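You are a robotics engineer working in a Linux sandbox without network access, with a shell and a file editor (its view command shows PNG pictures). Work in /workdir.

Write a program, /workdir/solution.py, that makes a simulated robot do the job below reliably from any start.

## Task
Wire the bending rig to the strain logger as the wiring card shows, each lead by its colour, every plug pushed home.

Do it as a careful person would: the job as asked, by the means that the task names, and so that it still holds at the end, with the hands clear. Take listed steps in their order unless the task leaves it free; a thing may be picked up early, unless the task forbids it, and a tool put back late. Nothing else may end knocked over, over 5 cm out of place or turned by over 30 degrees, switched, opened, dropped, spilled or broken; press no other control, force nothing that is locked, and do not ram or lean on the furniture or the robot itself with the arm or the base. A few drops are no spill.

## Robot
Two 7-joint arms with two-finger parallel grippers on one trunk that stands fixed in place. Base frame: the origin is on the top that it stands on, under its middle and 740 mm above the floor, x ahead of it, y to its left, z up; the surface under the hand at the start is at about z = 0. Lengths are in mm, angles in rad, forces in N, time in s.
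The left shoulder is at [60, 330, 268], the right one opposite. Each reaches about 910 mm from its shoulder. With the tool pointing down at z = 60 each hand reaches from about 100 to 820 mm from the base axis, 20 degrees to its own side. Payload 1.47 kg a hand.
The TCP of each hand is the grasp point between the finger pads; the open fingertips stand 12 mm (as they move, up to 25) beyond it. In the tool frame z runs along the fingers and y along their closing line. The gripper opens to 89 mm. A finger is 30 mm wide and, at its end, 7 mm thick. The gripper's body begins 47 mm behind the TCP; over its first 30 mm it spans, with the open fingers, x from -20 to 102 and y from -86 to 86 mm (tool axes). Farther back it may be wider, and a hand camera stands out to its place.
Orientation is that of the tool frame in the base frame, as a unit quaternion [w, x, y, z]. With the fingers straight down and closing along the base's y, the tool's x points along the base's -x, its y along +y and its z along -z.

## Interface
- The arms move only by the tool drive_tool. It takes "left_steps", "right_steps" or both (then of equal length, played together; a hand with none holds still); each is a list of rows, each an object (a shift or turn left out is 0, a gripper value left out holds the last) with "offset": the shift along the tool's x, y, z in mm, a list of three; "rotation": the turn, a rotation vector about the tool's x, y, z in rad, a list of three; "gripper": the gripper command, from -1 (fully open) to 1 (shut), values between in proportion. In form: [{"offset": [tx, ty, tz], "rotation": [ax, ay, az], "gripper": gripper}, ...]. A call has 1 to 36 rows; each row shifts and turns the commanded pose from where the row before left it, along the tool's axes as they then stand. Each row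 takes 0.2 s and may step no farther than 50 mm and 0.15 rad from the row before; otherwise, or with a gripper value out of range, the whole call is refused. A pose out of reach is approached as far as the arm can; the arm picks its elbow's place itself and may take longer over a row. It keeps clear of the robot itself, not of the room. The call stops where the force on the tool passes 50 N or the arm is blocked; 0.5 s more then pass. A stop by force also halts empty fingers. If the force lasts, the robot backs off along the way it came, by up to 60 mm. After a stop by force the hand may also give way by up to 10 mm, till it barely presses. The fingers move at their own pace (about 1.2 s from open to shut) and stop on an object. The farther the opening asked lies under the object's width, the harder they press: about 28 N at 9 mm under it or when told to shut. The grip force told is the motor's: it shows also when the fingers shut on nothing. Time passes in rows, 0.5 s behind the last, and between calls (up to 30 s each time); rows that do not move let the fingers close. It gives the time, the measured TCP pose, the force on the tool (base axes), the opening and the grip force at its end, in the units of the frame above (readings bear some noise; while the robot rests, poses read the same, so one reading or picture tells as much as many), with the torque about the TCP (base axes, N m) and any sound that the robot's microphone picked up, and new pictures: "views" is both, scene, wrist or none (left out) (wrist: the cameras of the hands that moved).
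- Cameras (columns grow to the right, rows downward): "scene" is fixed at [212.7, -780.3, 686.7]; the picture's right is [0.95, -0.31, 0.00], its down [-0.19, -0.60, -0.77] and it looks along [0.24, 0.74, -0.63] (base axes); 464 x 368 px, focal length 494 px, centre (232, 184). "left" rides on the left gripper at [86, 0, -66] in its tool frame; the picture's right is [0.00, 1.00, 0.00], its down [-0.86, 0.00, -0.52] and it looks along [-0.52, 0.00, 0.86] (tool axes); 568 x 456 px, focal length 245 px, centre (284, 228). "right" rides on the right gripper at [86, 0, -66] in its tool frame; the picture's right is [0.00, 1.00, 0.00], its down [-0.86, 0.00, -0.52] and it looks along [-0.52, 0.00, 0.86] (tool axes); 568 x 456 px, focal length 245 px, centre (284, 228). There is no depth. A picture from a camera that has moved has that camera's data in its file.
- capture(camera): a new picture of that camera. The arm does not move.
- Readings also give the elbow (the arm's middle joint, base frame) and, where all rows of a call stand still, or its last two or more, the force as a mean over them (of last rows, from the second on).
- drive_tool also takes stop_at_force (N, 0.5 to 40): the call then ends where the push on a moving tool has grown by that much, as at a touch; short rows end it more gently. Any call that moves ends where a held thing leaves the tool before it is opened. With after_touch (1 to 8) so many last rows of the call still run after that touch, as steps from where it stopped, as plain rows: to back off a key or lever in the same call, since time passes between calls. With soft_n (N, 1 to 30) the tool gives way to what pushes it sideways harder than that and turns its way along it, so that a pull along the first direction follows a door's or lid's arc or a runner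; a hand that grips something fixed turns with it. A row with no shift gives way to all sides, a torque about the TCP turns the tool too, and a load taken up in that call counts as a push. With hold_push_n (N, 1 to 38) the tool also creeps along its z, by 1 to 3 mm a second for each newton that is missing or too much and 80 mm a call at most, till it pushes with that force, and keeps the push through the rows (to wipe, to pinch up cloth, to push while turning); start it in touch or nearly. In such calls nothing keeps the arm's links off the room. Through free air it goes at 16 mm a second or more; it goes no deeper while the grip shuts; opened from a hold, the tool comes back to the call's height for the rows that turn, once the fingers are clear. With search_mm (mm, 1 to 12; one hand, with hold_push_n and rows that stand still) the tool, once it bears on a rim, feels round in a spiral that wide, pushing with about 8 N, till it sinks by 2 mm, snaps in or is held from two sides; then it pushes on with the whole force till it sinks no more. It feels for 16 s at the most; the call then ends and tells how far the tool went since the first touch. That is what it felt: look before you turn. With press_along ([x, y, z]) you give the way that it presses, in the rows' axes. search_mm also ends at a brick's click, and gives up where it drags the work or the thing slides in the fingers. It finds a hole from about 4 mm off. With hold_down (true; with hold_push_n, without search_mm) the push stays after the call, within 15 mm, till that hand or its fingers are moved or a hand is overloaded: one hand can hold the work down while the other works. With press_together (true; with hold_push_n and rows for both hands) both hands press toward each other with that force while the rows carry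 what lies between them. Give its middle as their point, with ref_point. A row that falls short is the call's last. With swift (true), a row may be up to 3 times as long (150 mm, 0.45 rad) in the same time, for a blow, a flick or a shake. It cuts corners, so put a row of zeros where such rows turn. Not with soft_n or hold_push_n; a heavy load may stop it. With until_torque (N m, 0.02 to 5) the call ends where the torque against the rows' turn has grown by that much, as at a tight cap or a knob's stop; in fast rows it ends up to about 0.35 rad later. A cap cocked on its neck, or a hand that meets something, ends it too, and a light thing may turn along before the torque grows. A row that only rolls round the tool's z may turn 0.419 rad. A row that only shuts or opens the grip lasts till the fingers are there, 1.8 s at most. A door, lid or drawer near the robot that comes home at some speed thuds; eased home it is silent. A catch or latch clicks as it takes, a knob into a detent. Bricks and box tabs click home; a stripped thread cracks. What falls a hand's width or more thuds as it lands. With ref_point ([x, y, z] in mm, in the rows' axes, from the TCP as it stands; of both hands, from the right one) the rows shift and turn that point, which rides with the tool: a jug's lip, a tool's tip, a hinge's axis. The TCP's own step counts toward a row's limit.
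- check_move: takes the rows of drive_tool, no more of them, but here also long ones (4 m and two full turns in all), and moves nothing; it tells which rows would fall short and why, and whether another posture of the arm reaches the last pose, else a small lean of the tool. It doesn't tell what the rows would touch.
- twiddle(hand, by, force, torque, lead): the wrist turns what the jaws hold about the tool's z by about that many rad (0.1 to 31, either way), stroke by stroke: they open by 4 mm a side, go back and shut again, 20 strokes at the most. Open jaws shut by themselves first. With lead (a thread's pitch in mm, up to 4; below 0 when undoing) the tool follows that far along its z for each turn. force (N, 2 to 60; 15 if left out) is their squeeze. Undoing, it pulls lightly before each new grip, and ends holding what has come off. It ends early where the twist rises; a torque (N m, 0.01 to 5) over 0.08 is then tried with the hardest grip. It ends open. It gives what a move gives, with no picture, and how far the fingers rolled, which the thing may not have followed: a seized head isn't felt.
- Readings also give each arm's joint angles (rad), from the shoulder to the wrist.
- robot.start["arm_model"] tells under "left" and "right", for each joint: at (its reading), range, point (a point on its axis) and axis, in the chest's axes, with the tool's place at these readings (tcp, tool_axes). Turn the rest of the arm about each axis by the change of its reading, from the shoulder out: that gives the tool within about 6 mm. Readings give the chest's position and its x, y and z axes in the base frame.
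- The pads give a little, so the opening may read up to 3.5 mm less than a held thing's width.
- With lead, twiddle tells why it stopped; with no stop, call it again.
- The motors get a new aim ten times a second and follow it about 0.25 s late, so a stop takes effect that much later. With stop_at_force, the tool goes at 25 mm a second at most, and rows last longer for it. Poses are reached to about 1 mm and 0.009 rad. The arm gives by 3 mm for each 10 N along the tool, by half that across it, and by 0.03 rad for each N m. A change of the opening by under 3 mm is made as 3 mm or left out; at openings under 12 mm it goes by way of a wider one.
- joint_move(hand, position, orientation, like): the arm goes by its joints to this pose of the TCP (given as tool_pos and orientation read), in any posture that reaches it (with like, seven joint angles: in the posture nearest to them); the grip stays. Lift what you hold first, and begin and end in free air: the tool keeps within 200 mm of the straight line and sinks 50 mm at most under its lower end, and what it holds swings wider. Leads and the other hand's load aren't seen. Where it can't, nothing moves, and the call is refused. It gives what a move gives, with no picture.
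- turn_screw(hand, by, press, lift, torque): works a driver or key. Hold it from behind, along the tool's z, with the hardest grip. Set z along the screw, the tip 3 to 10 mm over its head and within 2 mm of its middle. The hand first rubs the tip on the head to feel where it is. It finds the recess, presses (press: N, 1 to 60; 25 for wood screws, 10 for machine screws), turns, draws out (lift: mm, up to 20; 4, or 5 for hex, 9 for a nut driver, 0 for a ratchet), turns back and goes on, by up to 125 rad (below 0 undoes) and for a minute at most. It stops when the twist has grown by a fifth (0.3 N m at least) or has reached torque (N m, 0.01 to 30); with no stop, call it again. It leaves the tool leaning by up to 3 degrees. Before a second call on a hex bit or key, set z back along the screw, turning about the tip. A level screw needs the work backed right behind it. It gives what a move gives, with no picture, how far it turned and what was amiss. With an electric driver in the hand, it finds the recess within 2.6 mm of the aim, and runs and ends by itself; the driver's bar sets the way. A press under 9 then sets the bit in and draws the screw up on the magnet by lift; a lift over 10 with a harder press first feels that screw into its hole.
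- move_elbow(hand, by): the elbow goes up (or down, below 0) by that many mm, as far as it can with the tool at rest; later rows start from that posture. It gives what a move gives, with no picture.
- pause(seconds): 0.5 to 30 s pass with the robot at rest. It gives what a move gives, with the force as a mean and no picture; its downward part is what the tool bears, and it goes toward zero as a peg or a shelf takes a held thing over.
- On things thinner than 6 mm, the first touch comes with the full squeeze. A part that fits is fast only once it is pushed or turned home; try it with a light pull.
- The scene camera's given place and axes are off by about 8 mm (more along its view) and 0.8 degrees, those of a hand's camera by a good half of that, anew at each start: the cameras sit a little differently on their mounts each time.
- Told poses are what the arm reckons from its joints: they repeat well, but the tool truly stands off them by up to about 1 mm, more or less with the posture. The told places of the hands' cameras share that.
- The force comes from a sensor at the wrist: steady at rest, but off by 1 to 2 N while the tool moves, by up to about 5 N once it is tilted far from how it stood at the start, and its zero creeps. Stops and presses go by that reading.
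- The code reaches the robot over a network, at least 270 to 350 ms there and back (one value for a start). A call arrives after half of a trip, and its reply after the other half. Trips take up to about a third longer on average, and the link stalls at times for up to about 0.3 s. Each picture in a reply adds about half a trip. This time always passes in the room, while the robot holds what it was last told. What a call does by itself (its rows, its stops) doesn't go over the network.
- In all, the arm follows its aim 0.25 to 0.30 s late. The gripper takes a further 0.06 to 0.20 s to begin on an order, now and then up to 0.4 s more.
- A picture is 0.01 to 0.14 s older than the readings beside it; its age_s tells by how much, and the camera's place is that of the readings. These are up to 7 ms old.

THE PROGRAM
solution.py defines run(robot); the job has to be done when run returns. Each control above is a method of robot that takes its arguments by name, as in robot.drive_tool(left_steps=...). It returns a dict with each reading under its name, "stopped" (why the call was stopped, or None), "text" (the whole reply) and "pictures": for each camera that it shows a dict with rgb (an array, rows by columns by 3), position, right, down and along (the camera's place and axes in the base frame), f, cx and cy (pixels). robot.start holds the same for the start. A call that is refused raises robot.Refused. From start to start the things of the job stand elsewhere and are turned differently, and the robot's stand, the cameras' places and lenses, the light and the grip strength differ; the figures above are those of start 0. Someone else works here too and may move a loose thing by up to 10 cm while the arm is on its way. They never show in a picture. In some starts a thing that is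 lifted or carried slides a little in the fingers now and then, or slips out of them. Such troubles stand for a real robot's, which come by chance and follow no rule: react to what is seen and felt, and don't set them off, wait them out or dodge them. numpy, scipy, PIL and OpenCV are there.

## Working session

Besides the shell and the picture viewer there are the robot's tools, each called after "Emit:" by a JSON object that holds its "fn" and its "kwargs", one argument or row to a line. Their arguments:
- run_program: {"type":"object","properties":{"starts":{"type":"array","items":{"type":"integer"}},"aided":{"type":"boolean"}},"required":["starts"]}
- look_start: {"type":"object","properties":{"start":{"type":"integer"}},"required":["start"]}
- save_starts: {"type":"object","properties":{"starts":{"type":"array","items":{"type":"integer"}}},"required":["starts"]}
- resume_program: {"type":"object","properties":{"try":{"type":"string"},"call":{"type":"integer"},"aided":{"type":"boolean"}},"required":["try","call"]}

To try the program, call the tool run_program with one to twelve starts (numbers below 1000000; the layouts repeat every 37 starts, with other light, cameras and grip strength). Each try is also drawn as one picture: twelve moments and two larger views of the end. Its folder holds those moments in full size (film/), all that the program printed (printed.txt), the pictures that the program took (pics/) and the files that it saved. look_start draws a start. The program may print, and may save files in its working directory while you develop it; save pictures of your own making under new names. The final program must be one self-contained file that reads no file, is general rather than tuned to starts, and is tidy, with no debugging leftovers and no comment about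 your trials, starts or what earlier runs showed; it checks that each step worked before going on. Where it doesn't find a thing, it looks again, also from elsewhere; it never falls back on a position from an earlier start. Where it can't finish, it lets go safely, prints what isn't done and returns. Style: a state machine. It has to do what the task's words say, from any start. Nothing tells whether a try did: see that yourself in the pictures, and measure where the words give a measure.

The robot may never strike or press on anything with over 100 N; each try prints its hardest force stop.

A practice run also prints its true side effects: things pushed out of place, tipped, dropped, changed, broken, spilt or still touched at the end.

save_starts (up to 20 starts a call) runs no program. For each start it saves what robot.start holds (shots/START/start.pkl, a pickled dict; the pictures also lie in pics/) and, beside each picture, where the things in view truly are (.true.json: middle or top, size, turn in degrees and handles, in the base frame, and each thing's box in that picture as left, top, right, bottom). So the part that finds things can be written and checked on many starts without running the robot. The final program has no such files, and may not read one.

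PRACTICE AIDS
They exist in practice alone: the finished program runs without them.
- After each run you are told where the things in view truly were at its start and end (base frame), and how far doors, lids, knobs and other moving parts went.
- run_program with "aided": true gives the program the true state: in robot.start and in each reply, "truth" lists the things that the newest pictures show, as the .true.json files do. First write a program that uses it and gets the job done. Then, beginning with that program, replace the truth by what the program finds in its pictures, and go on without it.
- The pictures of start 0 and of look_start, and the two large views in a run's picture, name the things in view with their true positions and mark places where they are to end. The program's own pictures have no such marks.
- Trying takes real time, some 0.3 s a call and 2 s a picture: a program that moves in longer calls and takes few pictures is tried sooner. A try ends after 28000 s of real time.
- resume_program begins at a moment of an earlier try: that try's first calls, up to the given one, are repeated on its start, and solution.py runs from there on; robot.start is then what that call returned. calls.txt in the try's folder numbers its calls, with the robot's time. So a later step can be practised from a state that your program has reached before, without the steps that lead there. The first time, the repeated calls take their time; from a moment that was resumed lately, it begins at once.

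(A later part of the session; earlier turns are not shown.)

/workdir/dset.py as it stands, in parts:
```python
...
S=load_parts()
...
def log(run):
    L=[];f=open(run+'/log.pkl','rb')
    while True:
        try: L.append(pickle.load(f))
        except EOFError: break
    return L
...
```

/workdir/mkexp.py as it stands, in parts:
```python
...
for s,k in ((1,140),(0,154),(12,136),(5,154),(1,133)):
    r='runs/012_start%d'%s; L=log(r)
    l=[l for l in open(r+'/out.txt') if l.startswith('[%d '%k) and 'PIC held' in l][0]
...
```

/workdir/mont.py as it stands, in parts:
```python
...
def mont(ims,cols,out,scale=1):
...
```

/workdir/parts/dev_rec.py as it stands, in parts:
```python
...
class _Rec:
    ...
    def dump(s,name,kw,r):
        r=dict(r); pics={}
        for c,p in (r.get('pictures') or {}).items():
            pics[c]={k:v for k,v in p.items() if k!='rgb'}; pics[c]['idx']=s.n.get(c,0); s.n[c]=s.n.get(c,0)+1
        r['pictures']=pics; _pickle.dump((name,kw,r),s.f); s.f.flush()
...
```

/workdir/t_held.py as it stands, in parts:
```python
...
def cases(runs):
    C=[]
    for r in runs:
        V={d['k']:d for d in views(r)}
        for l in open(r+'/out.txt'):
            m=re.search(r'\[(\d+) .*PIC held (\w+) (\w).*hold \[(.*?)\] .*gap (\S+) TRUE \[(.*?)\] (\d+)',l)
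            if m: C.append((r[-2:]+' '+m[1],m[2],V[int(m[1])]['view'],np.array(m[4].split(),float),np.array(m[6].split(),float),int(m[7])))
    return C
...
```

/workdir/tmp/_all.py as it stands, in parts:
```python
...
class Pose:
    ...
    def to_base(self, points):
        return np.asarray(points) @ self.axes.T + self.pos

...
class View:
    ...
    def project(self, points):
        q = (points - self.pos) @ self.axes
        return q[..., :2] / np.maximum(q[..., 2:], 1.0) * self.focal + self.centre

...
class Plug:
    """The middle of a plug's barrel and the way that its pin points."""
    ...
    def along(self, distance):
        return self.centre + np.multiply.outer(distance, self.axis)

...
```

```bash
cd /workdir && cut -c1-200 runs/012_start1/out.txt | grep -v '^\[[0-9 ]*\] seen\|PIC survey' | head -190
```

```text
[0 0] STATE FIND_INSTRUMENTS
[27 33] cal left 7 29 0.15 [ 3.8  1.2  8.3 -0.5 -0.2 -0.4] [480.3 202.9  -3.1]
[49 61] cal right 7 31 0.07 [ 3.2 -2.3 -3.6  0.2 -0.2  0.6] [ 476.3 -116.5   -2.2]
[49 61] STATE READ_CARD
[51 66] PIC card 0.04
[53 68] PIC card 0.04
[53 68] wiring [('g', 0), ('g', 1), ('r', 1), ('r', 0), ('y', 2), ('y', 3), ('b', 3), ('b', 2), ('w', 4), ('w', 5), ('o', 5), ('o', 4)] None
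[53 68] STATE SURVEY
[56 73] STATE CHOOSE
[58 73] shift options yellow right [('ends', 'right', np.float64(2.53)), ('cord', 'right', np.float64(2.82))]
[58 73] STATE SHIFT
[60 78] PIC close yellow right [(array([0.2, 0.1]), 1, 86)]
[62 85] down yellow right ends cost 1.39 touched True off [0.5 1.1 0.6] [0.  0.4 0.4] z 7.0
[64 88] gap 30.0 [-0.5 -0.2  2.5] 35.3
[64 88] shift by [-20.2 -75.3   0. ] from [ 428.  -272.    35.3]
[69 99] STATE SURVEY
[72 102] STATE CHOOSE
[74 102] shift options white left [('ends', 'left', np.float64(1.0)), ('cord', 'left', np.float64(2.62))]
[74 102] STATE SHIFT
[76 108] PIC close white left [(array([-0. ,  0.2]), -1, 83)]
[78 115] down white left ends cost 1.0 touched True off [-0.4 -0.4  0.7] [0.  0.5 1.4] z 7.0
[80 118] gap 30.0 [ 0.4 -1.5  2.5] 36.0
[80 118] shift by [-33.   57.2   0. ] from [420.8 240.7  36. ]
[85 129] STATE SURVEY
[88 131] STATE CHOOSE
[89 131] choose green left ('left', 26, np.float64(1.17)) 147.04
[89 131] choose green right None 26.21
[90 131] shift options green right [('ends', 'right', np.float64(1.66))]
[90 131] STATE SHIFT
[92 137] PIC close green right [(array([-0.4, -0.1]), -1, 78)]
[94 145] down green right ends cost 1.66 touched True off [ 0.  -0.3  0.4] [0.3 0.2 0.5] z 7.0
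[96 148] gap 30.0 [-1.3 -1.1  4.5] 33.9
[96 148] shift by [-86.9  23.3   0. ] from [ 438.6 -113.9   33.9]
[102 162] STATE SURVEY
[105 164] STATE CHOOSE
[106 164] choose white left ('left', 26, np.float64(0.0)) 96.89
[107 164] choose white right ('right', 23, np.float64(5.7)) 79.44
[109 164] shift options white right [('cord', 'right', np.float64(2.66)), ('ends', 'right', np.float64(5.2))]
[109 164] STATE SHIFT
[113 180] down white right cord cost 2.66 touched True off [ 0.3 -0.   3.8] [-0.4 -0.2  1.1] z 7.0
[115 182] STATE SURVEY
[118 186] STATE CHOOSE
[119 186] choose yellow left ('left', 23, np.float64(0.4)) 82.72
[120 186] choose yellow right ('right', 23, np.float64(0.61)) 97.02
[120 186] STATE PICK
[122 192] PIC close yellow left [(array([-0.6,  1.2]), 0, 87)]
[124 199] down yellow left barrel cost 0.0 touched True off [1.  0.3 3.2] [-0.1 -0.1  1.2] z 7.0
[126 202] gap 13.7 [ 0.3 -0.2  0.1] 29.7
[127 202] PIC close yellow right [(array([ 0.7, -0.8]), 0, 84)]
[129 209] down yellow right barrel cost 0.0 touched True off [ 0.5 -0.7 -0.3] [-0.4  0.   0.3] z 7.0
[131 212] gap 13.7 [ 0.   0.  -0.5] 27.1
[131 212] STATE CARRY
[132 216] STATE INSERT
[133 216] PIC held yellow left track True [ 0.1  0.1 -0. ] hold [-6.4  0.  23.2] gap 13.7 TRUE [-5.5 -0.2 22.6] 88
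[136 224] heard snap
[136 224] STOP stopped in row 3 (left hand): the force on the tool passed its limit at 58 N (the readings are from after the stop); the commanded
[136 224] push 20 tip [15.4 -0.6 -0.1] [-0.8 -0.1 -0.6] snap ft hand): the force on the tool passed its limit at 58 N (the readings are from after the 
[138 227] STATE CARRY
[139 229] STATE INSERT
[140 229] PIC held yellow right track True [-0.1  0.1  0.1] hold [-6.1 -0.  20.6] gap 13.7 TRUE [-6.2 -0.8 21.3] 90
[143 243] push 20 tip [ 9.7 -0.4 -1.2] [-2.2 -0.5 -1.4]  ght hand): it sank and bears again, or is held from two sides; the commanded pose is now t
[144 257] push 25 tip [10.  -0.3 -2.8] [-3.2 -1.2 -1.3]  ght hand): it sank and bears again, or is held from two sides; the commanded pose is now t
[145 265] push 30 tip [10.5 -0.4 -3.1] [-2.3 -0.5 -0.9]  ght hand): it sank and bears again, or is held from two sides; the commanded pose is now t
[146 268] STATE PUT_DOWN
[150 280] STATE CARRY
[150 280] STATE SURVEY
[153 283] STATE CHOOSE
[154 283] choose white left ('left', 26, np.float64(0.0)) 96.46
[155 283] choose white right ('right', 26, np.float64(0.0)) 78.36
[155 283] STATE PICK
[157 291] PIC close white left [(array([-1.5, -0.9]), -1, 72)]
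[159 298] down white left barrel cost 0.0 touched True off [ 0.6 -0.2  3.2] [ 0.2 -0.1  1.2] z 7.0
[161 300] gap 13.9 [ 0.1 -0.1  0.3] 29.9
[162 300] PIC close white right [(array([-0.3, -0.6]), 1, 77)]
[164 308] down white right barrel cost 0.0 touched True off [ 0.6 -0.2  0. ] [0.1 0.3 0.3] z 7.0
[166 311] gap 13.9 [0.3 0.2 0. ] 27.5
[166 311] STATE CARRY
[167 316] STATE INSERT
[168 316] PIC held white left track True [0.4 0.1 0.1] hold [-7.1  0.  23.4] gap 13.9 TRUE [-6.4 -0.5 23.8] 90
[171 323] heard snap
[171 323] push 20 tip [13.7 -1.2 -1.7] [-0.6 -0.3 -0.7] snap ft hand): it sank and bears again, or is held from two sides; the commanded pose is now th
[173 326] STATE CARRY
[174 328] STATE INSERT
[175 328] PIC held white right track True [ 0.3 -0.   0. ] hold [-7. -0. 21.] gap 13.9 TRUE [-6.4 -0.2 20.5] 90
[178 336] heard snap
[178 336] push 20 tip [13.6 -0.8 -0.8] [-0.8 -0.2  0. ] snap ght hand): it sank and bears again, or is held from two sides; the commanded pose is now t
[180 339] STATE CARRY
[180 339] STATE SURVEY
[183 341] STATE CHOOSE
[184 341] choose yellow right ('right', 23, np.float64(0.61)) 105.54
[184 341] STATE PICK
[186 346] PIC close yellow right [(array([-0.5, -1. ]), -5, 66)]
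[188 353] down yellow right barrel cost 0.61 touched True off [ 0.3  0.8 -0.3] [ 0.4  0.3 -0.1] z 7.0
[190 356] gap 13.7 [ 0.4 -0.1 -0.2] 27.3
[190 356] STATE CARRY
[191 359] STATE INSERT
[192 359] PIC held yellow right track True [-0.3 -0.  -0. ] hold [-7.4 -0.  20.9] gap 13.7 TRUE [-9.3 -0.6 21.2] 90
[195 370] push 20 tip [ 7.4 -0.4 -0.1] [ 0.  -0.3 -0.6]  ght hand): it sank and bears again, or is held from two sides; the commanded pose is now t
[196 389] push 25 tip [ 9.1 -0.9 -5.1] [-0.9 -0.3 -0.2]  ght hand): it sank and bears again, or is held from two sides; the commanded pose is now t
[197 398] push 30 tip [ 9.4 -1.1 -4. ] [-0.7 -0.5 -1.2]  ght hand): it sank and bears again, or is held from two sides; the commanded pose is now t
[198 400] STATE PUT_DOWN
[202 411] STATE CARRY
[202 411] STATE SURVEY
[205 414] STATE CHOOSE
[206 414] choose green left ('left', 26, np.float64(1.03)) 149.98
[207 414] choose green right ('right', 23, np.float64(0.1)) 185.92
[207 414] STATE PICK
[209 421] PIC close green left [(array([-0.3, -1.2]), 0, 82)]
[211 428] down green left barrel cost 0.03 touched True off [ 0.2 -0.2 -0.5] [ 0.  -0.4  0.5] z 7.0
[213 431] gap 13.9 [-0.1 -0.2  0. ] 26.9
[214 431] PIC close green right [(array([-0.3, -1.6]), 0, 79)]
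[216 438] down green right barrel cost 0.0 touched True off [-0.2 -0.2  2.7] [0.8 0.  0.6] z 7.0
[218 441] gap 13.9 [ 0.7  0.  -0.2] 29.3
[218 441] STATE CARRY
[219 446] STATE INSERT
[220 446] PIC held green left track True [-0.3  0.  -0. ] hold [-7.2  0.  20.5] gap 13.9 TRUE [-6.9 -0.6 20.9] 90
[223 453] push 20 tip [ 9.9 -0.7 -0.7] [ 2.2 -0.3 -2.8]  ft hand): it sank and bears again, or is held from two sides; the commanded pose is now th
[224 461] heard snap
[224 461] push 25 tip [14.9 -0.5 -2.3] [-3.   0.7 -1.1] snap ft hand): it sank and bears again, or is held from two sides; the commanded pose is now th
[226 464] STATE CARRY
[227 466] STATE INSERT
[228 466] PIC held green right track True [ 1.  -0.2  0.1] hold [-6.6  0.  22.8] gap 13.9 TRUE [-6.6 -0.3 22.7] 90
[231 473] heard snap
[231 473] push 20 tip [13.4 -0.6 -0.9] [-0.3  0.4 -0.5] snap ght hand): it sank and bears again, or is held from two sides; the commanded pose is now t
[233 477] STATE CARRY
[233 477] STATE SURVEY
[236 480] STATE CHOOSE
[237 480] choose yellow right ('right', 26, np.float64(0.0)) 82.98
[237 480] STATE PICK
[239 484] PIC close yellow right [(array([ 1.2, -1.2]), 0, 85), (array([-42.7,  33.5]), -15, 44)]
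[241 491] down yellow right barrel cost 0.0 touched True off [-0.2 -0.4 -0.3] [ 0.7  0.1 -0.3] z 7.0
[243 494] gap 13.7 [ 0.6 -0.1 -0.3] 27.1
[243 494] STATE CARRY
[244 497] STATE INSERT
[245 497] PIC held yellow right track True [-0.1 -0.1  0. ] hold [-6.8  0.  20.7] gap 13.7 TRUE [-6.6 -0.6 20.7] 89
[248 506] push 20 tip [ 8.9 -0.4  0.2] [ 0.   0.7 -0.9]  ght hand): it sank and bears again, or is held from two sides; the commanded pose is now t
[249 520] push 25 tip [ 9.8 -0.6 -2.7] [-1.6 -0.6 -0.7]  ght hand): it sank and bears again, or is held from two sides; the commanded pose is now t
[250 537] push 30 tip [11.6 -0.6 -3.2] [-1.   0.2 -0.7]  ght hand): it sank and bears again, or is held from two sides; the commanded pose is now t
[251 540] STATE PUT_DOWN
[255 550] STATE CARRY
[255 550] STATE SURVEY
[258 554] STATE CHOOSE
[259 554] choose blue left ('left', 26, np.float64(0.0)) 179.92
[260 554] choose blue right ('right', 23, np.float64(0.2)) 203.28
[260 554] STATE PICK
[262 560] PIC close blue left [(array([-0.4, -0.4]), 0, 84)]
[264 567] down blue left barrel cost 0.0 touched True off [ 0.2 -0.4 -0.4] [ 0.2 -0.3  0.4] z 7.0
[266 570] gap 13.7 [ 0.1 -0.2  0. ] 26.9
[267 570] PIC close blue right [(array([-0.1, -0.5]), 0, 81)]
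[269 577] down blue right barrel cost 0.0 touched True off [ 0.6  0.8 -0.3] [0.4 0.  0. ] z 7.0
[271 579] gap 13.9 [ 0.3  0.4 -0.1] 27.2
[271 579] STATE CARRY
[272 584] STATE INSERT
[273 584] PIC held blue left track True [-0.4  0.1 -0.1] hold [-7.5  0.  20.4] gap 13.7 TRUE [-7.4 -0.5 21.1] 90
[276 591] heard snap
[276 591] push 20 tip [14.5 -0.9 -0.4] [-0.4 -0.8 -1.2] snap ft hand): it sank and bears again, or is held from two sides; the commanded pose is now th
[278 594] STATE CARRY
[280 599] STATE INSERT
[281 599] PIC held blue right track True [ 0.2 -0.1  0.1] hold [-7.7 -0.  20.8] gap 13.9 TRUE [-7.9  0.1 21.3] 90
[284 608] push 20 tip [ 9.9 -0.6 -1.7] [ 0.  -0.2 -1. ]  ght hand): it sank and bears again, or is held from two sides; the commanded pose is now t
[285 626] push 25 tip [10.7 -0.8 -3.5] [-10.8   9.7  10.3]  
[286 638] heard snap
[286 638] push 30 tip [17.8 -0.5 -3.3] [ 5.3  1.7 -3. ] snap ght hand): it sank and bears again, or is held from two sides; the commanded pose is now t
[288 642] STATE CARRY
[288 642] STATE SURVEY
[291 644] STATE CHOOSE
[292 644] choose yellow right ('right', 26, np.float64(0.0)) 104.28
[292 644] STATE PICK
[294 649] PIC close yellow right [(array([-0.1, -0.7]), -2, 85)]
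[296 656] down yellow right barrel cost 0.0 touched True off [ 0.2 -1.  -0.3] [0.4 0.2 0.2] z 7.0
[298 659] gap 13.9 [0.4 0.  0. ] 27.2
[298 659] STATE CARRY
[299 662] STATE INSERT
[300 662] PIC held yellow right track True [ 2.5  0.4 -0.6] hold [-6.3  0.  20.7] gap 13.9 TRUE [-5.6 -0.2 19.8] 88
[303 673] push 20 tip [ 9.5 -0.5 -0.7] [-0.5  0.1  0.2]  ght hand): it sank and bears again, or is held from two sides; the commanded pose is now t
[304 687] push 25 tip [10.  -0.4 -2.6] [-0.4 -0.1  0.1]  ght hand): it sank and bears again, or is held from two sides; the commanded pose is now t
[305 704] push 30 tip [11.9 -0.7 -3.1] [-0.9 -0.3 -0.7]  ght hand): it sank and bears again, or is held from two sides; the commanded pose is now t
[306 707] STATE PUT_DOWN
[310 717] STATE CARRY
[310 717] STATE SURVEY
[313 721] STATE CHOOSE
[314 721] choose orange left ('left', 26, np.float64(0.3)) 211.21
[315 721] choose orange right ('right', 26, np.float64(0.0)) 225.02
[315 721] STATE PICK
[317 727] PIC close orange left [(array([-0.8, -0.8]), 0, 88)]
[319 734] down orange left barrel cost 0.0 touched True off [ 0.1  0.5 -0.4] [ 0.2 -0.5  0.3] z 7.0
[321 736] gap 13.9 [ 0.1 -0.4 -0.1] 27.1
[322 736] PIC close orange right [(array([ 0.2, -0.2]), 0, 84)]
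[324 744] down orange right barrel cost 0.0 touched True off [ 0.1 -0.5 -0.2] [0.  0.3 0.9] z 7.0
[326 746] gap 13.9 [ 0.2  0.4 -0.1] 27.3
```

```bash
cd /workdir && cut -c1-200 runs/013_start1/out.txt; grep -n "inspect" runs/012_start*/out.txt | cut -c1-220
```

```text
[5 238]  cmd [0. 0. 0.] tip [-3.3 -1.1 -0.1] rot [0.1 0.1 0.2] F [0.1 0.  0.1] T [-1. 25. -0.] 
[6 240]  cmd [0.  1.1 0.1] tip [-3.5 -0.3 -0.2] rot [0.1 0.1 0.2] F [-0.   0.1  0.1] T [-12.   3.  -3.] 
[7 241]  cmd [2.  1.1 0.1] tip [-1.5  0.6 -0.3] rot [0.1 0.1 0.2] F [-0.1 -0.2 -0.1] T [ 45. -23.  -4.] 
[8 243]  cmd [4.  1.1 0.1] tip [ 0.6  0.3 -0.2] rot [ 0.1 -0.   0.2] F [-0.2 -0.3 -0.1] T [ 57. -35.  -1.] 
[9 244]  cmd [6.  1.  0.1] tip [ 1.1 -0.  -0.2] rot [0.1 0.1 0.2] F [-3.  -1.2  1.5] T [64. -2.  7.] 
[10 246]  cmd [8.  0.9 0.2] tip [ 1.  -0.2 -0.3] rot [-0.1  0.3  0.2] F [-7.9 -1.5  4. ] T [ 79. -15.   5.] 
[11 247]  cmd [10.   0.8  0.6] tip [ 1.  -0.1 -0.4] rot [-0.1  0.6  0.3] F [-12.4  -1.4   6.2] T [ 66. -31.  -0.] 
[12 249]  cmd [12.   0.6  1.2] tip [ 1.1 -0.1 -0.3] rot [-0.2  0.7  0.3] F [-13.2  -1.2   5.1] T [ 41. -33.   5.] 
[13 250]  cmd [14.   0.5  1.7] tip [ 1.1 -0.2 -0.4] rot [-0.2  0.9  0.4] F [-18.   -1.6   7.5] T [ 77. -19.   5.] 
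[14 252]  cmd [16.   0.4  2.3] tip [ 1.2 -0.2 -0.5] rot [-0.3  1.2  0.5] F [-21.4  -1.1   7.3] T [ 44. -12. -10.] 
[15 253]  cmd [18.   0.3  2.9] tip [ 8.5 -0.7  0.5] rot [-0.1  0.8  0.4] F [-9.6  0.4  0.7] T [ 3. 34. -5.] 
[16 254]  cmd [19.   0.3  3. ] tip [ 8.4 -0.7  0.5] rot [-0.1  0.9  0.4] F [-12.1  -0.4   2.3] T [11. 21. -9.] 
[17 256]  cmd [20.   0.3  3.2] tip [ 8.6 -0.6  0.4] rot [-0.1  1.   0.5] F [-14.2   0.1   3.2] T [ -1.  34. -16.] 
[18 257]  cmd [21.   0.3  3.6] tip [ 8.6 -0.6  0.5] rot [-0.1  1.1  0.5] F [-13.1   0.9   1. ] T [ -9.  19. -11.] 
[19 259]  cmd [22.   0.4  3.7] tip [ 8.7 -0.6  0.4] rot [-0.2  1.2  0.5] F [-15.    0.2   2.2] T [  5.  15. -20.] 
[20 260]  cmd [23.   0.4  3.9] tip [ 9.1 -0.5 -0.1] rot [-0.3  1.4  0.4] F [-16.5  -0.3   3.2] T [-14.  23. -22.] 
[21 262]  cmd [24.   0.4  4.2] tip [ 9.6 -0.5 -0.1] rot [-0.3  1.4  0.5] F [-18.7   0.    4.1] T [ 8. 25. -3.] 
[22 263]  cmd [25.   0.4  4.6] tip [ 9.7 -0.4  0.2] rot [-0.3  1.5  0.5] F [-18.1   0.5   2.1] T [ 5. 45.  1.] 
[23 265]  cmd [26.   0.4  4.8] tip [ 9.9 -0.4  0.1] rot [-0.3  1.6  0.5] F [-20.1  -0.2   3.3] T [ 1. 38. -6.] 
[24 266] heard snap
[24 266]  cmd [27.   0.4  5.1] tip [13.  -0.5  0.3] rot [-0.3  1.4  0.4] F [-15.7  -0.1   0.8] T [18. 58. -9.] snap
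[25 268]  cmd [28.   0.4  5.1] tip [13.1 -0.4  0.3] rot [-0.3  1.5  0.5] F [-18.3   0.    2.2] T [  6.  34. -24.] snap
[25 268] END real 51 cpu 1
runs/012_start0/out.txt:854:[907 2140] PIC inspect left True [('green', True, 0.25, 0.64), ('red', True, 0.25, 0.82), ('yellow', True, -0.5, 0.79)]
runs/012_start0/out.txt:855:[909 2143] PIC inspect left True [('blue', False, 0.0, 0.02), ('white', True, 0.5, 0.71), ('orange', False, 2.5, 0.81)]
runs/012_start0/out.txt:856:[911 2146] PIC inspect right True [('yellow', False, -2.75, 0.0), ('white', True, -2.25, 0.64), ('orange', False, 2.25, 0.01)]
runs/012_start0/out.txt:857:[914 2151] PIC inspect right True [('green', False, -2.0, 0.0), ('red', True, 0.0, 0.79), ('blue', False, 12.25, 0.06)]
runs/012_start1/out.txt:377:[463 1079] PIC inspect left True [('green', True, 0.25, 0.63), ('red', True, 1.0, 0.82), ('yellow', True, -0.5, 0.79)]
runs/012_start1/out.txt:378:[465 1082] PIC inspect left True [('blue', True, -0.75, 0.74), ('white', True, 0.0, 0.81), ('orange', True, -0.25, 0.8)]
runs/012_start1/out.txt:379:[467 1086] PIC inspect right False [('yellow', True, 3.5, 0.35), ('white', True, 12.0, 0.08), ('orange', True, -3.0, 0.31)]
runs/012_start1/out.txt:380:[470 1091] PIC inspect right False [('green', True, 4.0, 0.32), ('red', True, -2.5, 0.4), ('blue', True, 1.0, 0.31)]
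runs/012_start12/out.txt:917:[1036 2465] PIC inspect left False [('green', True, 2.25, 0.27), ('red', True, 8.0, 0.16), ('yellow', True, 0.25, 0.22)]
runs/012_start12/out.txt:918:[1038 2468] PIC inspect left True [('blue', False, 3.0, 0.76), ('white', False, -0.25, 0.14), ('orange', True, 2.25, 0.8)]
runs/012_start12/out.txt:919:[1040 2471] PIC inspect right False [('yellow', False, 10.25, 0.0), ('white', True, 13.75, -0.1), ('orange', False, 2.0, 0.02)]
runs/012_start12/out.txt:920:[1043 2477] PIC inspect right False [('green', True, 8.75, 0.0), ('red', False, 3.25, 0.01), ('blue', False, 0.0, 0.07)]
runs/012_start5/out.txt:415:[476 1025] PIC inspect left True [('green', True, 1.25, 0.69), ('red', True, -0.25, 0.81), ('yellow', True, 1.75, 0.75)]
runs/012_start5/out.txt:416:[478 1028] PIC inspect left True [('blue', True, -0.75, 0.75), ('white', True, 0.0, 0.71), ('orange', False, 5.0, 0.8)]
runs/012_start5/out.txt:417:[480 1031] PIC inspect right True [('yellow', True, 1.0, 0.77), ('white', True, -0.5, 0.74), ('orange', True, 2.25, 0.8)]
runs/012_start5/out.txt:418:[483 1037] PIC inspect right True [('green', True, 0.75, 0.7), ('red', True, -1.25, 0.77), ('blue', True, 0.0, 0.72)]
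```

View /workdir/start0/pics/000_scene.png

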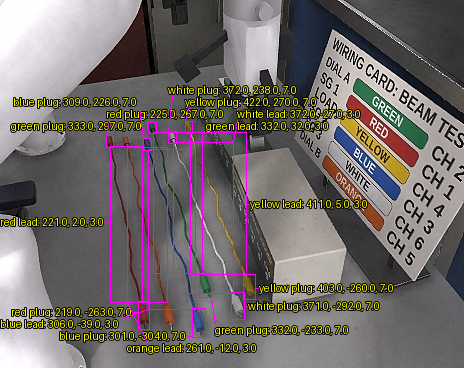

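```bash
cd /workdir && for s in 5 0 12; do echo "== $s"; grep -n "push \|STOP\|LOST\|PIC held\|heard\|REFUSED" runs/012_start$s/out.txt | sed -e 's/(left hand)/L/; s/(right hand)/R/; s/[a-z]* hand): it sank and bears again.*/SANK/; s/the readings are from after the stop.*//; s/the commanded pose.*//' | cut -d: -f2- | cut -c1-170 | grep -v "heard snap$" | head -62; done
```

```text
== 5
[117 196] PIC held white left track True [0.2 0.2 0.1] hold [-6.7  0.  22.9] gap 14.1 TRUE [-6.7 -0.1 22.3] 89
[120 206] push 20 tip [ 9.5 -0.3 -0.6] [-1.2 -0.6  0. ]  SANK
[121 217] push 25 tip [15.3 -0.1 -4.4] [-0.6 -0.5 -0.1] snap SANK
[125 222] PIC held white right track True [0.2 0.5 0. ] hold [-7.  -0.  20.6] gap 13.7 TRUE [-6.5  0.3 21.1] 90
[128 231] push 20 tip [13.8 -0.6 -0.9] [-1.8 -0.9  0.2] snap SANK
[154 278] PIC held orange left track True [-0.1 -0.1  0. ] hold [-6.9  0.  20.6] gap 14.1 TRUE [-7.1 -0.2 20.7] 90
[157 287] push 20 tip [ 9.6  0.1 -0.3] [-1.3 -0.5 -0.2]  SANK
[158 304] push 25 tip [11.1 -0.  -3.5] [-0.7  0.4 -1.1]  SANK
[159 321] push 30 tip [11.9  0.1 -9.1] [-1.1 -0.3 -0.2]  SANK
[167 341] PIC held orange right track True [-0.  -0.1  0. ] hold [-6.9 -0.  20.5] gap 14.1 TRUE [-6.9  0.5 20.7] 90
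[170 349] push 20 tip [10.8 -0.5 -0.5] [-1.6 -0.3 -0.1]  SANK
[171 358] push 25 tip [12.4 -0.6 -2.8] [-0.7 -0.5 -0.5]  SANK
[172 366] push 30 tip [13.4 -0.8 -3.3] [-1.6 -1.1 -0.3] snap SANK
[187 395] PIC held orange left track True [ 0.  -0.1 -0. ] hold [-6.7  0.  19.1] gap 13.7 TRUE [-11.2   0.3  23.8] 93
[190 404] push 20 tip [ 5.3 -0.2  3. ] [-1.2 -0.3 -1.3]  SANK
[191 422] STOP stopped in row 3 L: the held thing left the tool; 
[191 422] push 25 tip [12.   0.3 12.3] [ 0.  -0.2 -0.3]  ft hand): the held thing left the tool; 
[192 440] push 30 tip [20.3 -3.2 12.8] [-8.1  3.6  1. ]  
[193 443] LOST left orange 0.0
[333 720] PIC held green left track True [-0.1 -0.2 -0. ] hold [-6.4  0.  20.7] gap 13.7 TRUE [-6.4 -0.  20.4] 90
[336 728] push 20 tip [12.5  0.2 -0.5] [-0.8 -0.5 -0.6]  SANK
[337 735] push 25 tip [13.5  0.2 -2. ] [-0.4  0.4 -1.2] snap SANK
[341 740] PIC held green right track True [-0.4 -0.4  0. ] hold [-7.1 -0.  20.5] gap 13.7 TRUE [-7.1 -0.  20.6] 90
[344 748] push 20 tip [14.5 -0.3 -0.8] [-1.4  0.2  0.5] snap SANK
[382 822] PIC held blue left track True [-0.   0.2  0. ] hold [-6.5  0.  20.8] gap 13.7 TRUE [-6.2 -0.5 21.2] 90
[385 830] push 20 tip [14.9  0.1 -0.8] [-1.2  0.1 -0.3] snap SANK
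[390 839] PIC held blue right track True [ 0.2  0.  -0.1] hold [-6.8 -0.  20.5] gap 14.1 TRUE [-7.  -0.1 20.8] 90
[393 849] push 20 tip [14.2 -0.4 -0.9] [-1.   0.3 -0.4] snap SANK
[413 888] PIC held yellow left track True [ 0.1 -0.  -0. ] hold [-7.1  0.  20.7] gap 13.7 TRUE [-6.7 -0.4 20.8] 90
[416 899] push 20 tip [11.1  0.  -1.3] [-1.1 -0.5 -0.5]  SANK
[417 902] STOP stopped in row 3 L: the force on the tool passed its limit at 50 N (
[417 902] push 25 tip [12.9 -0.2 -1.2] [ 2.6 -1.2 -5.7] snap ft hand): the force on the tool passed its limit at 50 N (the readings are from after the 
[421 908] PIC held yellow right track True [-0.  -0.1 -0.1] hold [-6.7  0.  20.5] gap 13.7 TRUE [-6.6  0.2 20.4] 90
[424 916] push 20 tip [14.2 -0.5 -1. ] [-0.7 -0.2  0.2] snap SANK
[460 991] PIC held red left track True [ 0.1 -0.2  0. ] hold [-7.2  0.  20.3] gap 14.1 TRUE [-6.8  0.1 20.3] 90
[463 999] push 20 tip [13.9  0.1 -0.3] [-1.2 -0.3 -0.7] snap SANK
[468 1007] PIC held red right track True [ 0.4 -0.2  0. ] hold [-5.8  0.  20.6] gap 14.1 TRUE [-5.5 -0.  20.2] 90
[471 1015] push 20 tip [14.4 -0.2 -0.4] [-0.7 -0.7  0.7] snap SANK
== 0
[147 256] PIC held green left track True [-0.2  0.3  0. ] hold [-6.7  0.  20.6] gap 14.0 TRUE [-6.9 -0.1 20.6] 90
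[150 264] push 20 tip [13.7 -0.2 -1.1] [-1.2  0.2  0.3] snap SANK
[154 269] PIC held green right track True [-0.5  0.1  0.1] hold [-6.7  0.  23.7] gap 14.0 TRUE [-5.9  0.3 23.4] 90
[157 284] push 20 tip [10.4  1.  -0.2] [-0.4 -0.2 -0.1]  SANK
[158 298] push 25 tip [11.5  0.8 -3.2] [-1.3 -0.1 -0.1]  SANK
[159 308] push 30 tip [19.3  2.9 -2.6] [-1.   0.2 -0.2]  SANK
[198 393] PIC held white left track True [ 0.5 -0.4 -0.1] hold [-8.  -0.  20.4] gap 13.6 TRUE [-8.3  0.1 21.2] 90
[201 402] push 20 tip [13.5  0.1 -0.4] [-1.2  0.2  0.8] snap SANK
[205 406] PIC held white right track True [ 2.3  1.4 -1. ] hold [-6.5 -0.  20.9] gap 13.6 TRUE [-1.4 -0.4 20.4] 90
[208 420] push 20 tip [15.5  0.1 -1.2] [-1.2 -1.1 -0.1]  SANK
[209 433] push 25 tip [44.8 -6.9 -1.1] [-0.8 -1.8 -2.8] snap SANK
[247 505] PIC held blue left track True [-0.5  0.1  0.1] hold [-6.3  0.  26.3] gap 12.9 TRUE [-4.6  0.1 26.5] 90
[250 511] STOP stopped in row 3 L: the held thing left the tool; 
[250 511] push 20 tip [ 9.3 -0.6  2.1] [-0.1  0.5  0.7]  ft hand): the held thing left the tool; 
[251 529] push 25 tip [20.  -2.2  2.1] [-7.6  0.6  1.5]  
[252 537] push 30 tip [ 20.1 -11.8  11.4] [-7.9 -2.   2.6]  
[253 540] LOST left blue 0.0
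[358 721] PIC held yellow left track True [ 0.3  0.1 -0. ] hold [-6.2  0.  22.1] gap 13.6 TRUE [-16.8  -0.1  22.6] 90
[361 729] push 20 tip [ 2.9  0.1 -1.1] [-0.7 -0.4  0.1] snap SANK
[365 734] PIC held yellow right track False [0. 0. 0.] hold [-6.5  0.  20.8] gap 13.6 TRUE [-6.8  0.1 20.7] 90
[368 756] push 20 tip [13.6  4.6 -5.6] [-5.7 -5.5 -1.9]  
[369 773] push 25 tip [16.7  1.3 -3.1] [-7.7  1.3 -4.9]  
[370 790] push 30 tip [23.8 -1.8 -8.4] [-5.8 -5.2  2.5]  
[388 830] PIC held green right track False [0. 0. 0.] hold [-7.6  0.  20.7] gap 13.6 TRUE [-6.9  0.3 20.3] 89
[391 852] push 20 tip [2.9 7.  1.7] [-7.5  0.5 -5.2]  
[409 889] PIC held green right track False [0. 0. 0.] hold [-7.3  0.  20.5] gap 13.6 TRUE [-6.6  0.4 20.5] 86
[412 911] push 20 tip [ 4.1  2.  -6. ] [-6.3 -6.2 -0.4]  
[429 948] PIC held yellow right track False [0. 0. 0.] hold [-6.3  0.  20.6] gap 13.6 TRUE [-5.8  0.1 21. ] 91
[432 970] push 20 tip [13.4  7.5  1.8] [-8.  -1.6 -4.8]  
[433 988] push 25 tip [13.4 13.1 -2.8] [-8.  -6.7 -2.1]  
[434 1005] push 30 tip [14.3 20.2 -6.1] [-7.  -5.8 -3.4]  
[451 1042] PIC held yellow right track False [0. 0. 0.] hold [-6.4 -0.  20.6] gap 13.6 TRUE [-5.2  0.3 19.1] 82
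[454 1064] push 20 tip [15.1  5.8 -1.6] [-7.9 -4.7 -4. ]  
[455 1082] push 25 tip [14.3 12.8  2.9] [-8.3  1.6 -5. ]  
[456 1099] push 30 tip [14.6 11.7 -2.8] [-7.1 -6.5  1. ]  
[498 1177] PIC held orange left track True [-0.  -0.2 -0.1] hold [-7.1 -0.  20.5] gap 14.0 
[501 1186] push 20 tip [ 9.6  0.2 -0.6] [-0.6  0.2 -0.1]  SANK
[502 1204] push 25 tip [12.5  0.7 -4.2] [-0.2  0.1 -0.6]  SANK
[503 1213] push 30 tip [12.7  0.5 -5.7] [-1.1  0.6 -0.5]  SANK
[505 1217] STOP stopped in row 3 L: the held thing left the tool; 
[624 1444] PIC held green right track False [0. 0. 0.] hold [-6.7  0.  20.6] gap 13.6 TRUE [-5.5 -0.  19.9] 85
[627 1466] push 20 tip [ 3.6  5.7 -2.1] [-7.  -1.7 -4.9]  
[691 1581] PIC held green right track False [0. 0. 0.] hold [-7.6  0.  20.8] gap 13.6 TRUE [-6.6  0.6 20.3] 87
[694 1602] push 20 tip [3.  6.9 1. ] [-7.5 -0.6 -5.8]  
[752 1713] PIC held green right track False [0. 0. 0.] hold [-6.3 -0.  20.5] gap 13.6 TRUE [-6.3 -0.5 19.8] 87
[755 1735] push 20 tip [ 3.4  7.5 -0.6] [-7.  -3.1 -4. ]  
[808 1841] PIC held red left track True [-4.6  4.1 -2.5] hold [-5.9 -0.  20.6] gap 14.0 TRUE [-6.3  0.1 20.9] 90
[811 1848] push 20 tip [ 9.4  0.2 -0.3] [-1.3  1.  -0.3]  SANK
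[812 1866] push 25 tip [10.4  0.4 -2.8] [-0.9  0.8 -0.5]  SANK
[813 1879] push 30 tip [12.7 -0.  -8. ] [-1.5  0.1 -0.2]  SANK
[820 1895] PIC held red right track True [ 11.  -11.5   5.9] hold [-6.2  0.  23.7] gap 13.6 TRUE [-6.7 -0.  23.4] 90
[823 1903] push 20 tip [12.   1.  -0.9] [-0.8 -1.1  0. ] snap SANK
[837 1930] PIC held red left track True [ 0.3 -0.  -0.6] hold [-7.3  0.  20.9] gap 13.6 TRUE [-6.2  0.2 19.8] 88
[840 1937] push 20 tip [ 7.9  0.1 -0.3] [-2.7  0.3 -0.6]  SANK
[841 1949] push 25 tip [ 8.5 -0.2 -2.1] [-1.   0.  -0.4]  SANK
[842 1963] push 30 tip [11.9  0.4 -8.5] [ 0.1  0.2 -1.1]  SANK
[859 2001] PIC held red left track True [-0.1 -0.  -0.1] hold [-7.3  0.  20.7] gap 13.6 TRUE [-7.6 -0.2 20. ] 88
[862 2010] push 20 tip [ 8.2  0.2 -0.6] [-1.3  0.2 -0.5]  SANK
[863 2020] push 25 tip [ 8.9  0.5 -2.1] [-0.9  0.2 -0.5]  SANK
[864 2033] push 30 tip [10.8  0.6 -8.6] [-1.1  0.5 -0.9]  SANK
[881 2070] PIC held red left track True [-0.2  0.   0. ] hold [-7.4  0.  20.6] gap 14.0 TRUE [-7.3  0.4 20.3] 87
[884 2079] push 20 tip [ 8.8  0.3 -0.1] [-1.9  0.5 -0.6]  SANK
== 12
[136 225] PIC held blue left track True [-0.1  0.  -0. ] hold [-7.5  0.  20.3] gap 14.0 TRUE [-7.4  0.2 20.4] 90
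[139 232] push 20 tip [10.5  0.4 -0.3] [ 0.3 -0.3  0. ]  SANK
[140 240] push 25 tip [11.7  0.1 -1.6] [-0.7 -0.1 -0.2]  SANK
[141 248] push 30 tip [12.7  0.1 -3.1] [-0.5 -0.2 -0.6]  SANK
[143 252] STOP stopped in row 3 L: the held thing left the tool; 
[284 510] PIC held white left track True [-0.  -0.3  0. ] hold [-6.5 -0.  20.4] gap 14.0 TRUE [-6.4  0.7 20.7] 90
[287 519] push 20 tip [10.7  0.5 -1. ] [-0.7  0.1 -0.1]  SANK
[288 535] push 25 tip [11.3  0.8 -4.1] [-0.9 -0.1 -0.6]  SANK
[289 543] push 30 tip [11.6  0.7 -5.7] [-0.4 -0.5 -1.3]  SANK
[296 558] PIC held white right track True [-0.1 -0.4 -0.1] hold [-6.9 -0.  20.4] gap 13.6 TRUE [-6.1 -0.2 20.5] 90
[299 566] push 20 tip [14.4  0.6 -1. ] [-1.6  0.7  0.8] snap SANK
[319 604] PIC held yellow left track True [-0.1  0.5  0. ] hold [-6.1  0.  20.4] gap 14.0 TRUE [-6.6  0.4 20.9] 90
[322 613] push 20 tip [ 9.8  0.  -0.1] [-0.3  0.  -0.7]  SANK
[323 621] STOP stopped in row 3 L: the force on the tool passed its limit at 50 N (
[323 621] push 25 tip [11.9  0.1 -1.2] [-0.1  0.4 -1.9]  ft hand): the force on the tool passed its limit at 50 N (the readings are from after the 
[324 625] push 30 tip [14.7  0.2 -1.6] [-1.2 -0.1 -1.1] snap SANK
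[328 630] PIC held yellow right track True [-0.   0.1  0.1] hold [-7.3 -0.  23.7] gap 14.0 TRUE [-8.  -0.  21.6] 79
[331 643] push 20 tip [4.9 0.4 1.1] [-0.9  0.6 -0.1]  SANK
[441 841] PIC held green left track True [-0.   0.3 -0.1] hold [-6.4  0.  20.4] gap 14.0 TRUE [-5.6  0.6 20.4] 90
[444 848] push 20 tip [14.  -0.1 -0.6] [-1.  -0.8 -1. ] snap SANK
[448 853] PIC held green right track True [-0.2  0.4  0. ] hold [-6.2 -0.  20.4] gap 14.0 TRUE [-7.  -0.2 20.5] 90
[451 866] push 20 tip [ 9.9  0.2 -1.1] [0.2 0.5 0.2]  SANK
[452 881] push 25 tip [11.5  0.2 -3.3] [ 0.4  1.1 -0.7]  SANK
[453 891] push 30 tip [40.3  8.9 -1.7] [ 3.4  2.7 -3.5] snap SANK
[658 1222] PIC held orange left track True [ 0.8 -0.4  0. ] hold [-6.4  0.  20.3] gap 14.0 
[661 1229] push 20 tip [12.8  0.2 -0.5] [-0.3  0.5 -1.2] snap SANK
[666 1238] PIC held orange right track False [0. 0. 0.] hold [-6.   0.  20.5] gap 14.0 
[669 1259] push 20 tip [ 5.2 -1.5 -0.9] [-8.8 -0.4  0.7]  
[670 1274] push 25 tip [ 5.6 -3.5  9.8] [-7.  10.2  0.4]  
[671 1291] push 30 tip [ 6.1 -5.9  6.3] [-7.3  1.5 -0.3]  
[688 1326] PIC held orange right track False [0. 0. 0.] hold [-6.9 -0.  20.4] gap 13.6 
[691 1347] push 20 tip [ 5.5 -4.3  1.9] [-8.   1.9  9. ]  
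[692 1364] push 25 tip [ 5.2 -7.9  4.6] [-2.9  1.3 -1.2]  
[693 1379] push 30 tip [ 5.9 -5.3 16.1] [-5.7  7.8 -4.1]  
[710 1413] PIC held orange right track False [0. 0. 0.] hold [-6.1  0.  20.7] gap 13.6 
[713 1434] push 20 tip [ 4.6 -7.9  2.8] [-5.4  1.8 -2.8]  
[731 1474] STOP stopped in row 10 L: the force on the tool passed its limit at 55 N (
[732 1475] LOST left yellow 2.8
[766 1538] PIC held orange right track False [0. 0. 0.] hold [-6.9 -0.  20.7] gap 13.6 
[769 1559] push 20 tip [ 4.9 -7.7  2.8] [-9.4 -0.7  3.2]  
[818 1667] PIC held orange right track False [0. 0. 0.] hold [-7.6 -0.  20.6] gap 14.0 
[821 1689] push 20 tip [ 5.9 -7.4  0.9] [-9.9 -3.4 10.9]  
[822 1699] push 25 tip [  5.7 -10.7  10.2] [-7.3 10.5  0.1]  
[823 1716] push 30 tip [  6.7 -18.8   9.7] [-12.4  -4.9   6.8]  
[846 1765] PIC held red left track False [0. 0. 0.] hold [-5.8  0.  20.9] gap 14.0 TRUE [-6.   0.6 20.6] 90
[849 1779] push 20 tip [ 5.3 -7.1 -0.8] [-0.5  0.  -1.3] snap SANK
[854 1786] PIC held red right track False [0. 0. 0.] hold [-7.5 -0.  20.4] gap 14.0 TRUE [-8.1  0.1 21.3] 90
[857 1810] push 20 tip [28.1 -6.9  1.1] [-8.5 -0.8  3.2]  
[858 1824] push 25 tip [29.2 -4.  12.2] [-5.8  8.2 -3.5]  
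[859 1841] push 30 tip [30.5 -9.5  7.7] [-10.4   0.2   1.5]  
[894 1906] PIC held red right track False [0. 0. 0.] hold [-7.2  0.  20.7] gap 13.6 TRUE [-7.3  0.1 19.8] 93
[897 1929] push 20 tip [28.6 -5.8  1.8] [-7.7  1.7  6.3]  
[898 1944] push 25 tip [28.7 -5.8 13.5] [-5.6  8.5 -3.7]  
[899 1961] push 30 tip [29.5 -9.4  7.5] [-5.9  1.2 -0.6]  
[917 1998] PIC held red right track False [0. 0. 0.] hold [-7.8 -0.  20.7] gap 13.6 TRUE [-7.1 -0.3 21.2] 90
[920 2021] push 20 tip [29.2 -1.8 -1.2] [-4.8  0.8  0.1]  
[921 2038] push 25 tip [28.9 -6.   2.7] [-10.4  -1.3   3.9]  
[922 2055] push 30 tip [ 28.4 -12.2   8.6] [-4.2  3.6 -1.5]  
[955 2120] PIC held red right track False [0. 0. 0.] hold [-6.1 -0.  20.5] gap 14.0 TRUE [-4.9 -0.2 18.4] 81
[958 2144] push 20 tip [ 29.1 -10.2   4.1] [-3.3  3.6 -4.1]  
[959 2159] push 25 tip [ 29.3 -10.7  15.3] [-6.3  8.3 -3.7]  
[960 2176] push 30 tip [ 29.3 -10.2  11.2] [-7.3  2.3 -2.5]  
```

```bash
cd /workdir && cat t_held.py mont.py; python3 - <<'E'
from dset import *
L=log('runs/012_start1')
print(L[133][2]['truth'][:4]); print(L[136][2]['text']); print(L[143][2]['text'])
E
```

```text
from dset import *
from mont import mont
def cases(runs):
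    C=[]
    for r in runs:
        V={d['k']:d for d in views(r)}
        for l in open(r+'/out.txt'):
            m=re.search(r'\[(\d+) .*PIC held (\w+) (\w).*hold \[(.*?)\] .*gap (\S+) TRUE \[(.*?)\] (\d+)',l)
            if m: C.append((r[-2:]+' '+m[1],m[2],V[int(m[1])]['view'],np.array(m[4].split(),float),np.array(m[6].split(),float),int(m[7])))
    return C
if __name__=='__main__':
    C=cases(sys.argv[1:]); E=[]; ims=[]
    for n,c,v,hold,tr,tilt in C:
        p=S.held_plug(v,c,S.Plug(hold,np.array([-np.cos(.07),0,np.sin(.07)])))
        a=np.radians(4+tilt-90); T=S.Plug(tr,np.array([-np.cos(a),0,np.sin(a)]))
        e=np.r_[(p.centre-tr)[::2],np.degrees(np.arcsin(p.axis[2])-a),(p.along(28)-T.along(28))[2],p.score*100]; E.append(e)
        if abs(e[3])>2.5 or abs(e[0])>2.5 or abs(tilt-90)>6: print(n,c,tilt,e)
        if abs(e[3])>2.5 or abs(tilt-90)>6 or abs(tr-hold).max()>3:
            u,w=np.round(v.project(v.tool.to_base([-7,0,20]))).astype(int); im=cv2.resize(v.rgb[w-70:w+60,u-35:u+35,::-1].astype(np.uint8),None,fx=2,fy=2)
            cv2.putText(im,n+' %d'%tilt,(2,12),0,.45,(0,255,255)); ims.append(im)
    print(len(E),np.percentile(E,[0,10,50,90,100],axis=0)); mont(ims[:24],12,'tmp/m.png')
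import sys,cv2,numpy as np
def mont(ims,cols,out,scale=1):
    ims=[cv2.imread(i) if isinstance(i,str) else i for i in ims]
    h=max(i.shape[0] for i in ims); w=max(i.shape[1] for i in ims)
    rows=(len(ims)+cols-1)//cols
    M=np.zeros((rows*h,cols*w,3),np.uint8)
    for k,i in enumerate(ims):
        if i.ndim==2: i=cv2.cvtColor(i,cv2.COLOR_GRAY2BGR)
        M[k//cols*h:k//cols*h+i.shape[0],k%cols*w:k%cols*w+i.shape[1]]=i
    if scale!=1: M=cv2.resize(M,None,fx=scale,fy=scale,interpolation=cv2.INTER_CUBIC if scale>1 else cv2.INTER_AREA)
    cv2.imwrite(out,M)
if __name__=='__main__':
    mont(sys.argv[4:],int(sys.argv[2]),sys.argv[1],float(sys.argv[3]))
[{'name': 'green lead', 'centre': [384.0, 136.0, 6.0], 'corners': [[368.0, -26.0, 10.0], [345.0, 362.0, 7.0], [345.0, 362.0, 7.0], [325.0, -63.0, 12.0]], 'top_z': 15.0}, {'name': 'green plug', 'centre': [342.0, 387.0, 7.0], 'size': [14.0, 14.0, 54.0], 'yaw': 5.0, 'tilt': 90, 'foot_top_z': [-3.0, 17.0]}, {'name': 'green plug', 'centre': [307.0, -81.0, 9.0], 'size': [14.0, 14.0, 54.0], 'yaw': 145.0, 'tilt': 83, 'foot_top_z': [-5.0, 22.0]}, {'name': 'red lead', 'centre': [170.0, -58.0, 3.0], 'corners': [[149.0, -297.0, 7.0], [192.0, 181.0, 7.0], [192.0, 181.0, 7.0], [149.0, -297.0, 7.0]], 'top_z': 8.0}]
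time: 224.3
left_tool_pos: [461.2, 225.5, 63.4]
left_orientation: [0.023, 0.028, 0.999, 0.0]
left_ft_force: [-0.8, -0.1, -0.6]
left_mean force: [-9.39, 0.88, 1.67]
left_wrist_torque: [-0.03, -0.02, 0.0]
left_finger_gap: 13.7
left_finger_force: 27.6
left_joint angles: [2.187, -0.267, -1.96, 2.466, -0.48, 0.579, -2.585]
left_elbow: [155.0, 381.1, 545.0]
right_tool_pos: [408.5, -136.2, 110.7]
right_orientation: [0.038, 0.017, 0.999, 0.002]
right_ft_force: [0.3, 0.0, -0.5]
right_mean force: [0.55, -0.01, -0.65]
right_wrist_torque: [0.0, 0.03, 0.0]
right_finger_gap: 13.7
right_finger_force: 27.9
right_joint angles: [1.04, -0.099, -0.524, 2.529, -0.145, 0.635, -2.477]
right_elbow: [91.0, -329.0, 564.1]
left joints allow a turn about the tool's z of: [0.873, -5.934]
the left tool went since the first touch: [13.9, -1.0, 0.5]
chest position: [-0.1, -0.1, 268.0]
chest axes: [[1.0, 0.0, 0.0], [0.0, 1.0, 0.0], [0.0, 0.0, 1.0]]
heard: snap
stops so far: 1, the hardest at 58 N
stopped in row 3 (left hand): the force on the tool passed its limit at 58 N (the readings are from after the stop); the commanded pose is now the measured one
time: 243.3
left_tool_pos: [461.7, 225.4, 108.1]
left_orientation: [0.023, 0.029, 0.999, 0.001]
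left_ft_force: [0.4, 0.0, -0.2]
left_mean force: [0.37, 0.03, -0.19]
left_wrist_torque: [0.01, 0.05, -0.01]
left_finger_gap: 27.6
left_finger_force: 0.1
left_joint angles: [1.747, -0.195, -1.492, 2.445, -0.326, 0.693, -2.695]
left_elbow: [121.2, 373.0, 556.0]
right_tool_pos: [451.0, -137.5, 61.9]
right_orientation: [-0.004, 0.023, 1.0, -0.003]
right_ft_force: [-2.2, -0.5, -1.4]
right_mean force: [-7.47, -0.08, -0.25]
right_wrist_torque: [-0.04, 0.16, -0.01]
right_finger_gap: 13.7
right_finger_force: 28.1
right_joint angles: [0.92, 0.199, -0.456, 2.356, 0.145, 0.621, -2.744]
right_elbow: [141.0, -261.3, 546.0]
right joints allow a turn about the tool's z of: [6.283, -0.349]
the right tool went since the first touch: [7.5, -0.1, 1.6]
chest position: [-0.1, -0.1, 268.0]
chest axes: [[1.0, 0.0, 0.0], [0.0, 1.0, 0.0], [0.0, 0.0, 1.0]]
stops so far: 1, the hardest at 58 N
stopped in row 3 (right hand): it sank and bears again, or is held from two sides; the commanded pose is now the measured one
```

```bash
cd /workdir && cat > t_held2.py <<'E'
from t_held import *
C=cases(['runs/012_start%d'%s for s in (0,1,5,12)]); pickle.dump([(n,c,v.rgb.astype(np.uint8),v.told_pos,v.told_axes,v.pos,v.axes,v.focal,v.tool.pos,v.tool.axes,h,t,ti) for n,c,v,h,t,ti in C],open('tmp/held.pkl','wb'))
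print(len(C)); 
sel=[c for c in C if abs(c[5]-90)>5 or abs(c[4]-c[3]).max()>3][:10]
sel+=[c for c in C if c[1]=='white'][:8:2]+[c for c in C if c[1]=='blue'][:8:3]+[c for c in C if c[1]=='green'][::6][:3]
ims=[]
for n,c,v,hold,tr,tilt in sel[:20]:
    u,w=np.round(v.project(v.tool.to_base([-7,0,20]))).astype(int)
    im=cv2.resize((255*(v.rgb[w-45:w+60,u-19:u+19,::-1]/255)**.5).astype(np.uint8),None,fx=4,fy=4,interpolation=cv2.INTER_CUBIC)
    a=np.radians(4+tilt-90); T=S.Plug(tr,np.array([-np.cos(a),0,np.sin(a)])); up=np.array([-np.sin(a),0,-np.cos(a)])
    for p in (T.along(28.3),T.along(15.2)+7*up,T.along(-15.2)+7*up,T.along(-15.2)-7*up,T.along(-25.5)):
        y=int((v.project(v.tool.to_base(p))[1]-(w-45)+.5)*4); cv2.line(im,(0,y),(12,y),(255,0,255),1)
    cv2.putText(im,n+' %d'%tilt,(2,12),0,.45,(0,255,255)); ims.append(im)
mont(ims,10,'tmp/m.png')
E
python3 t_held2.py
```

```text
61
```

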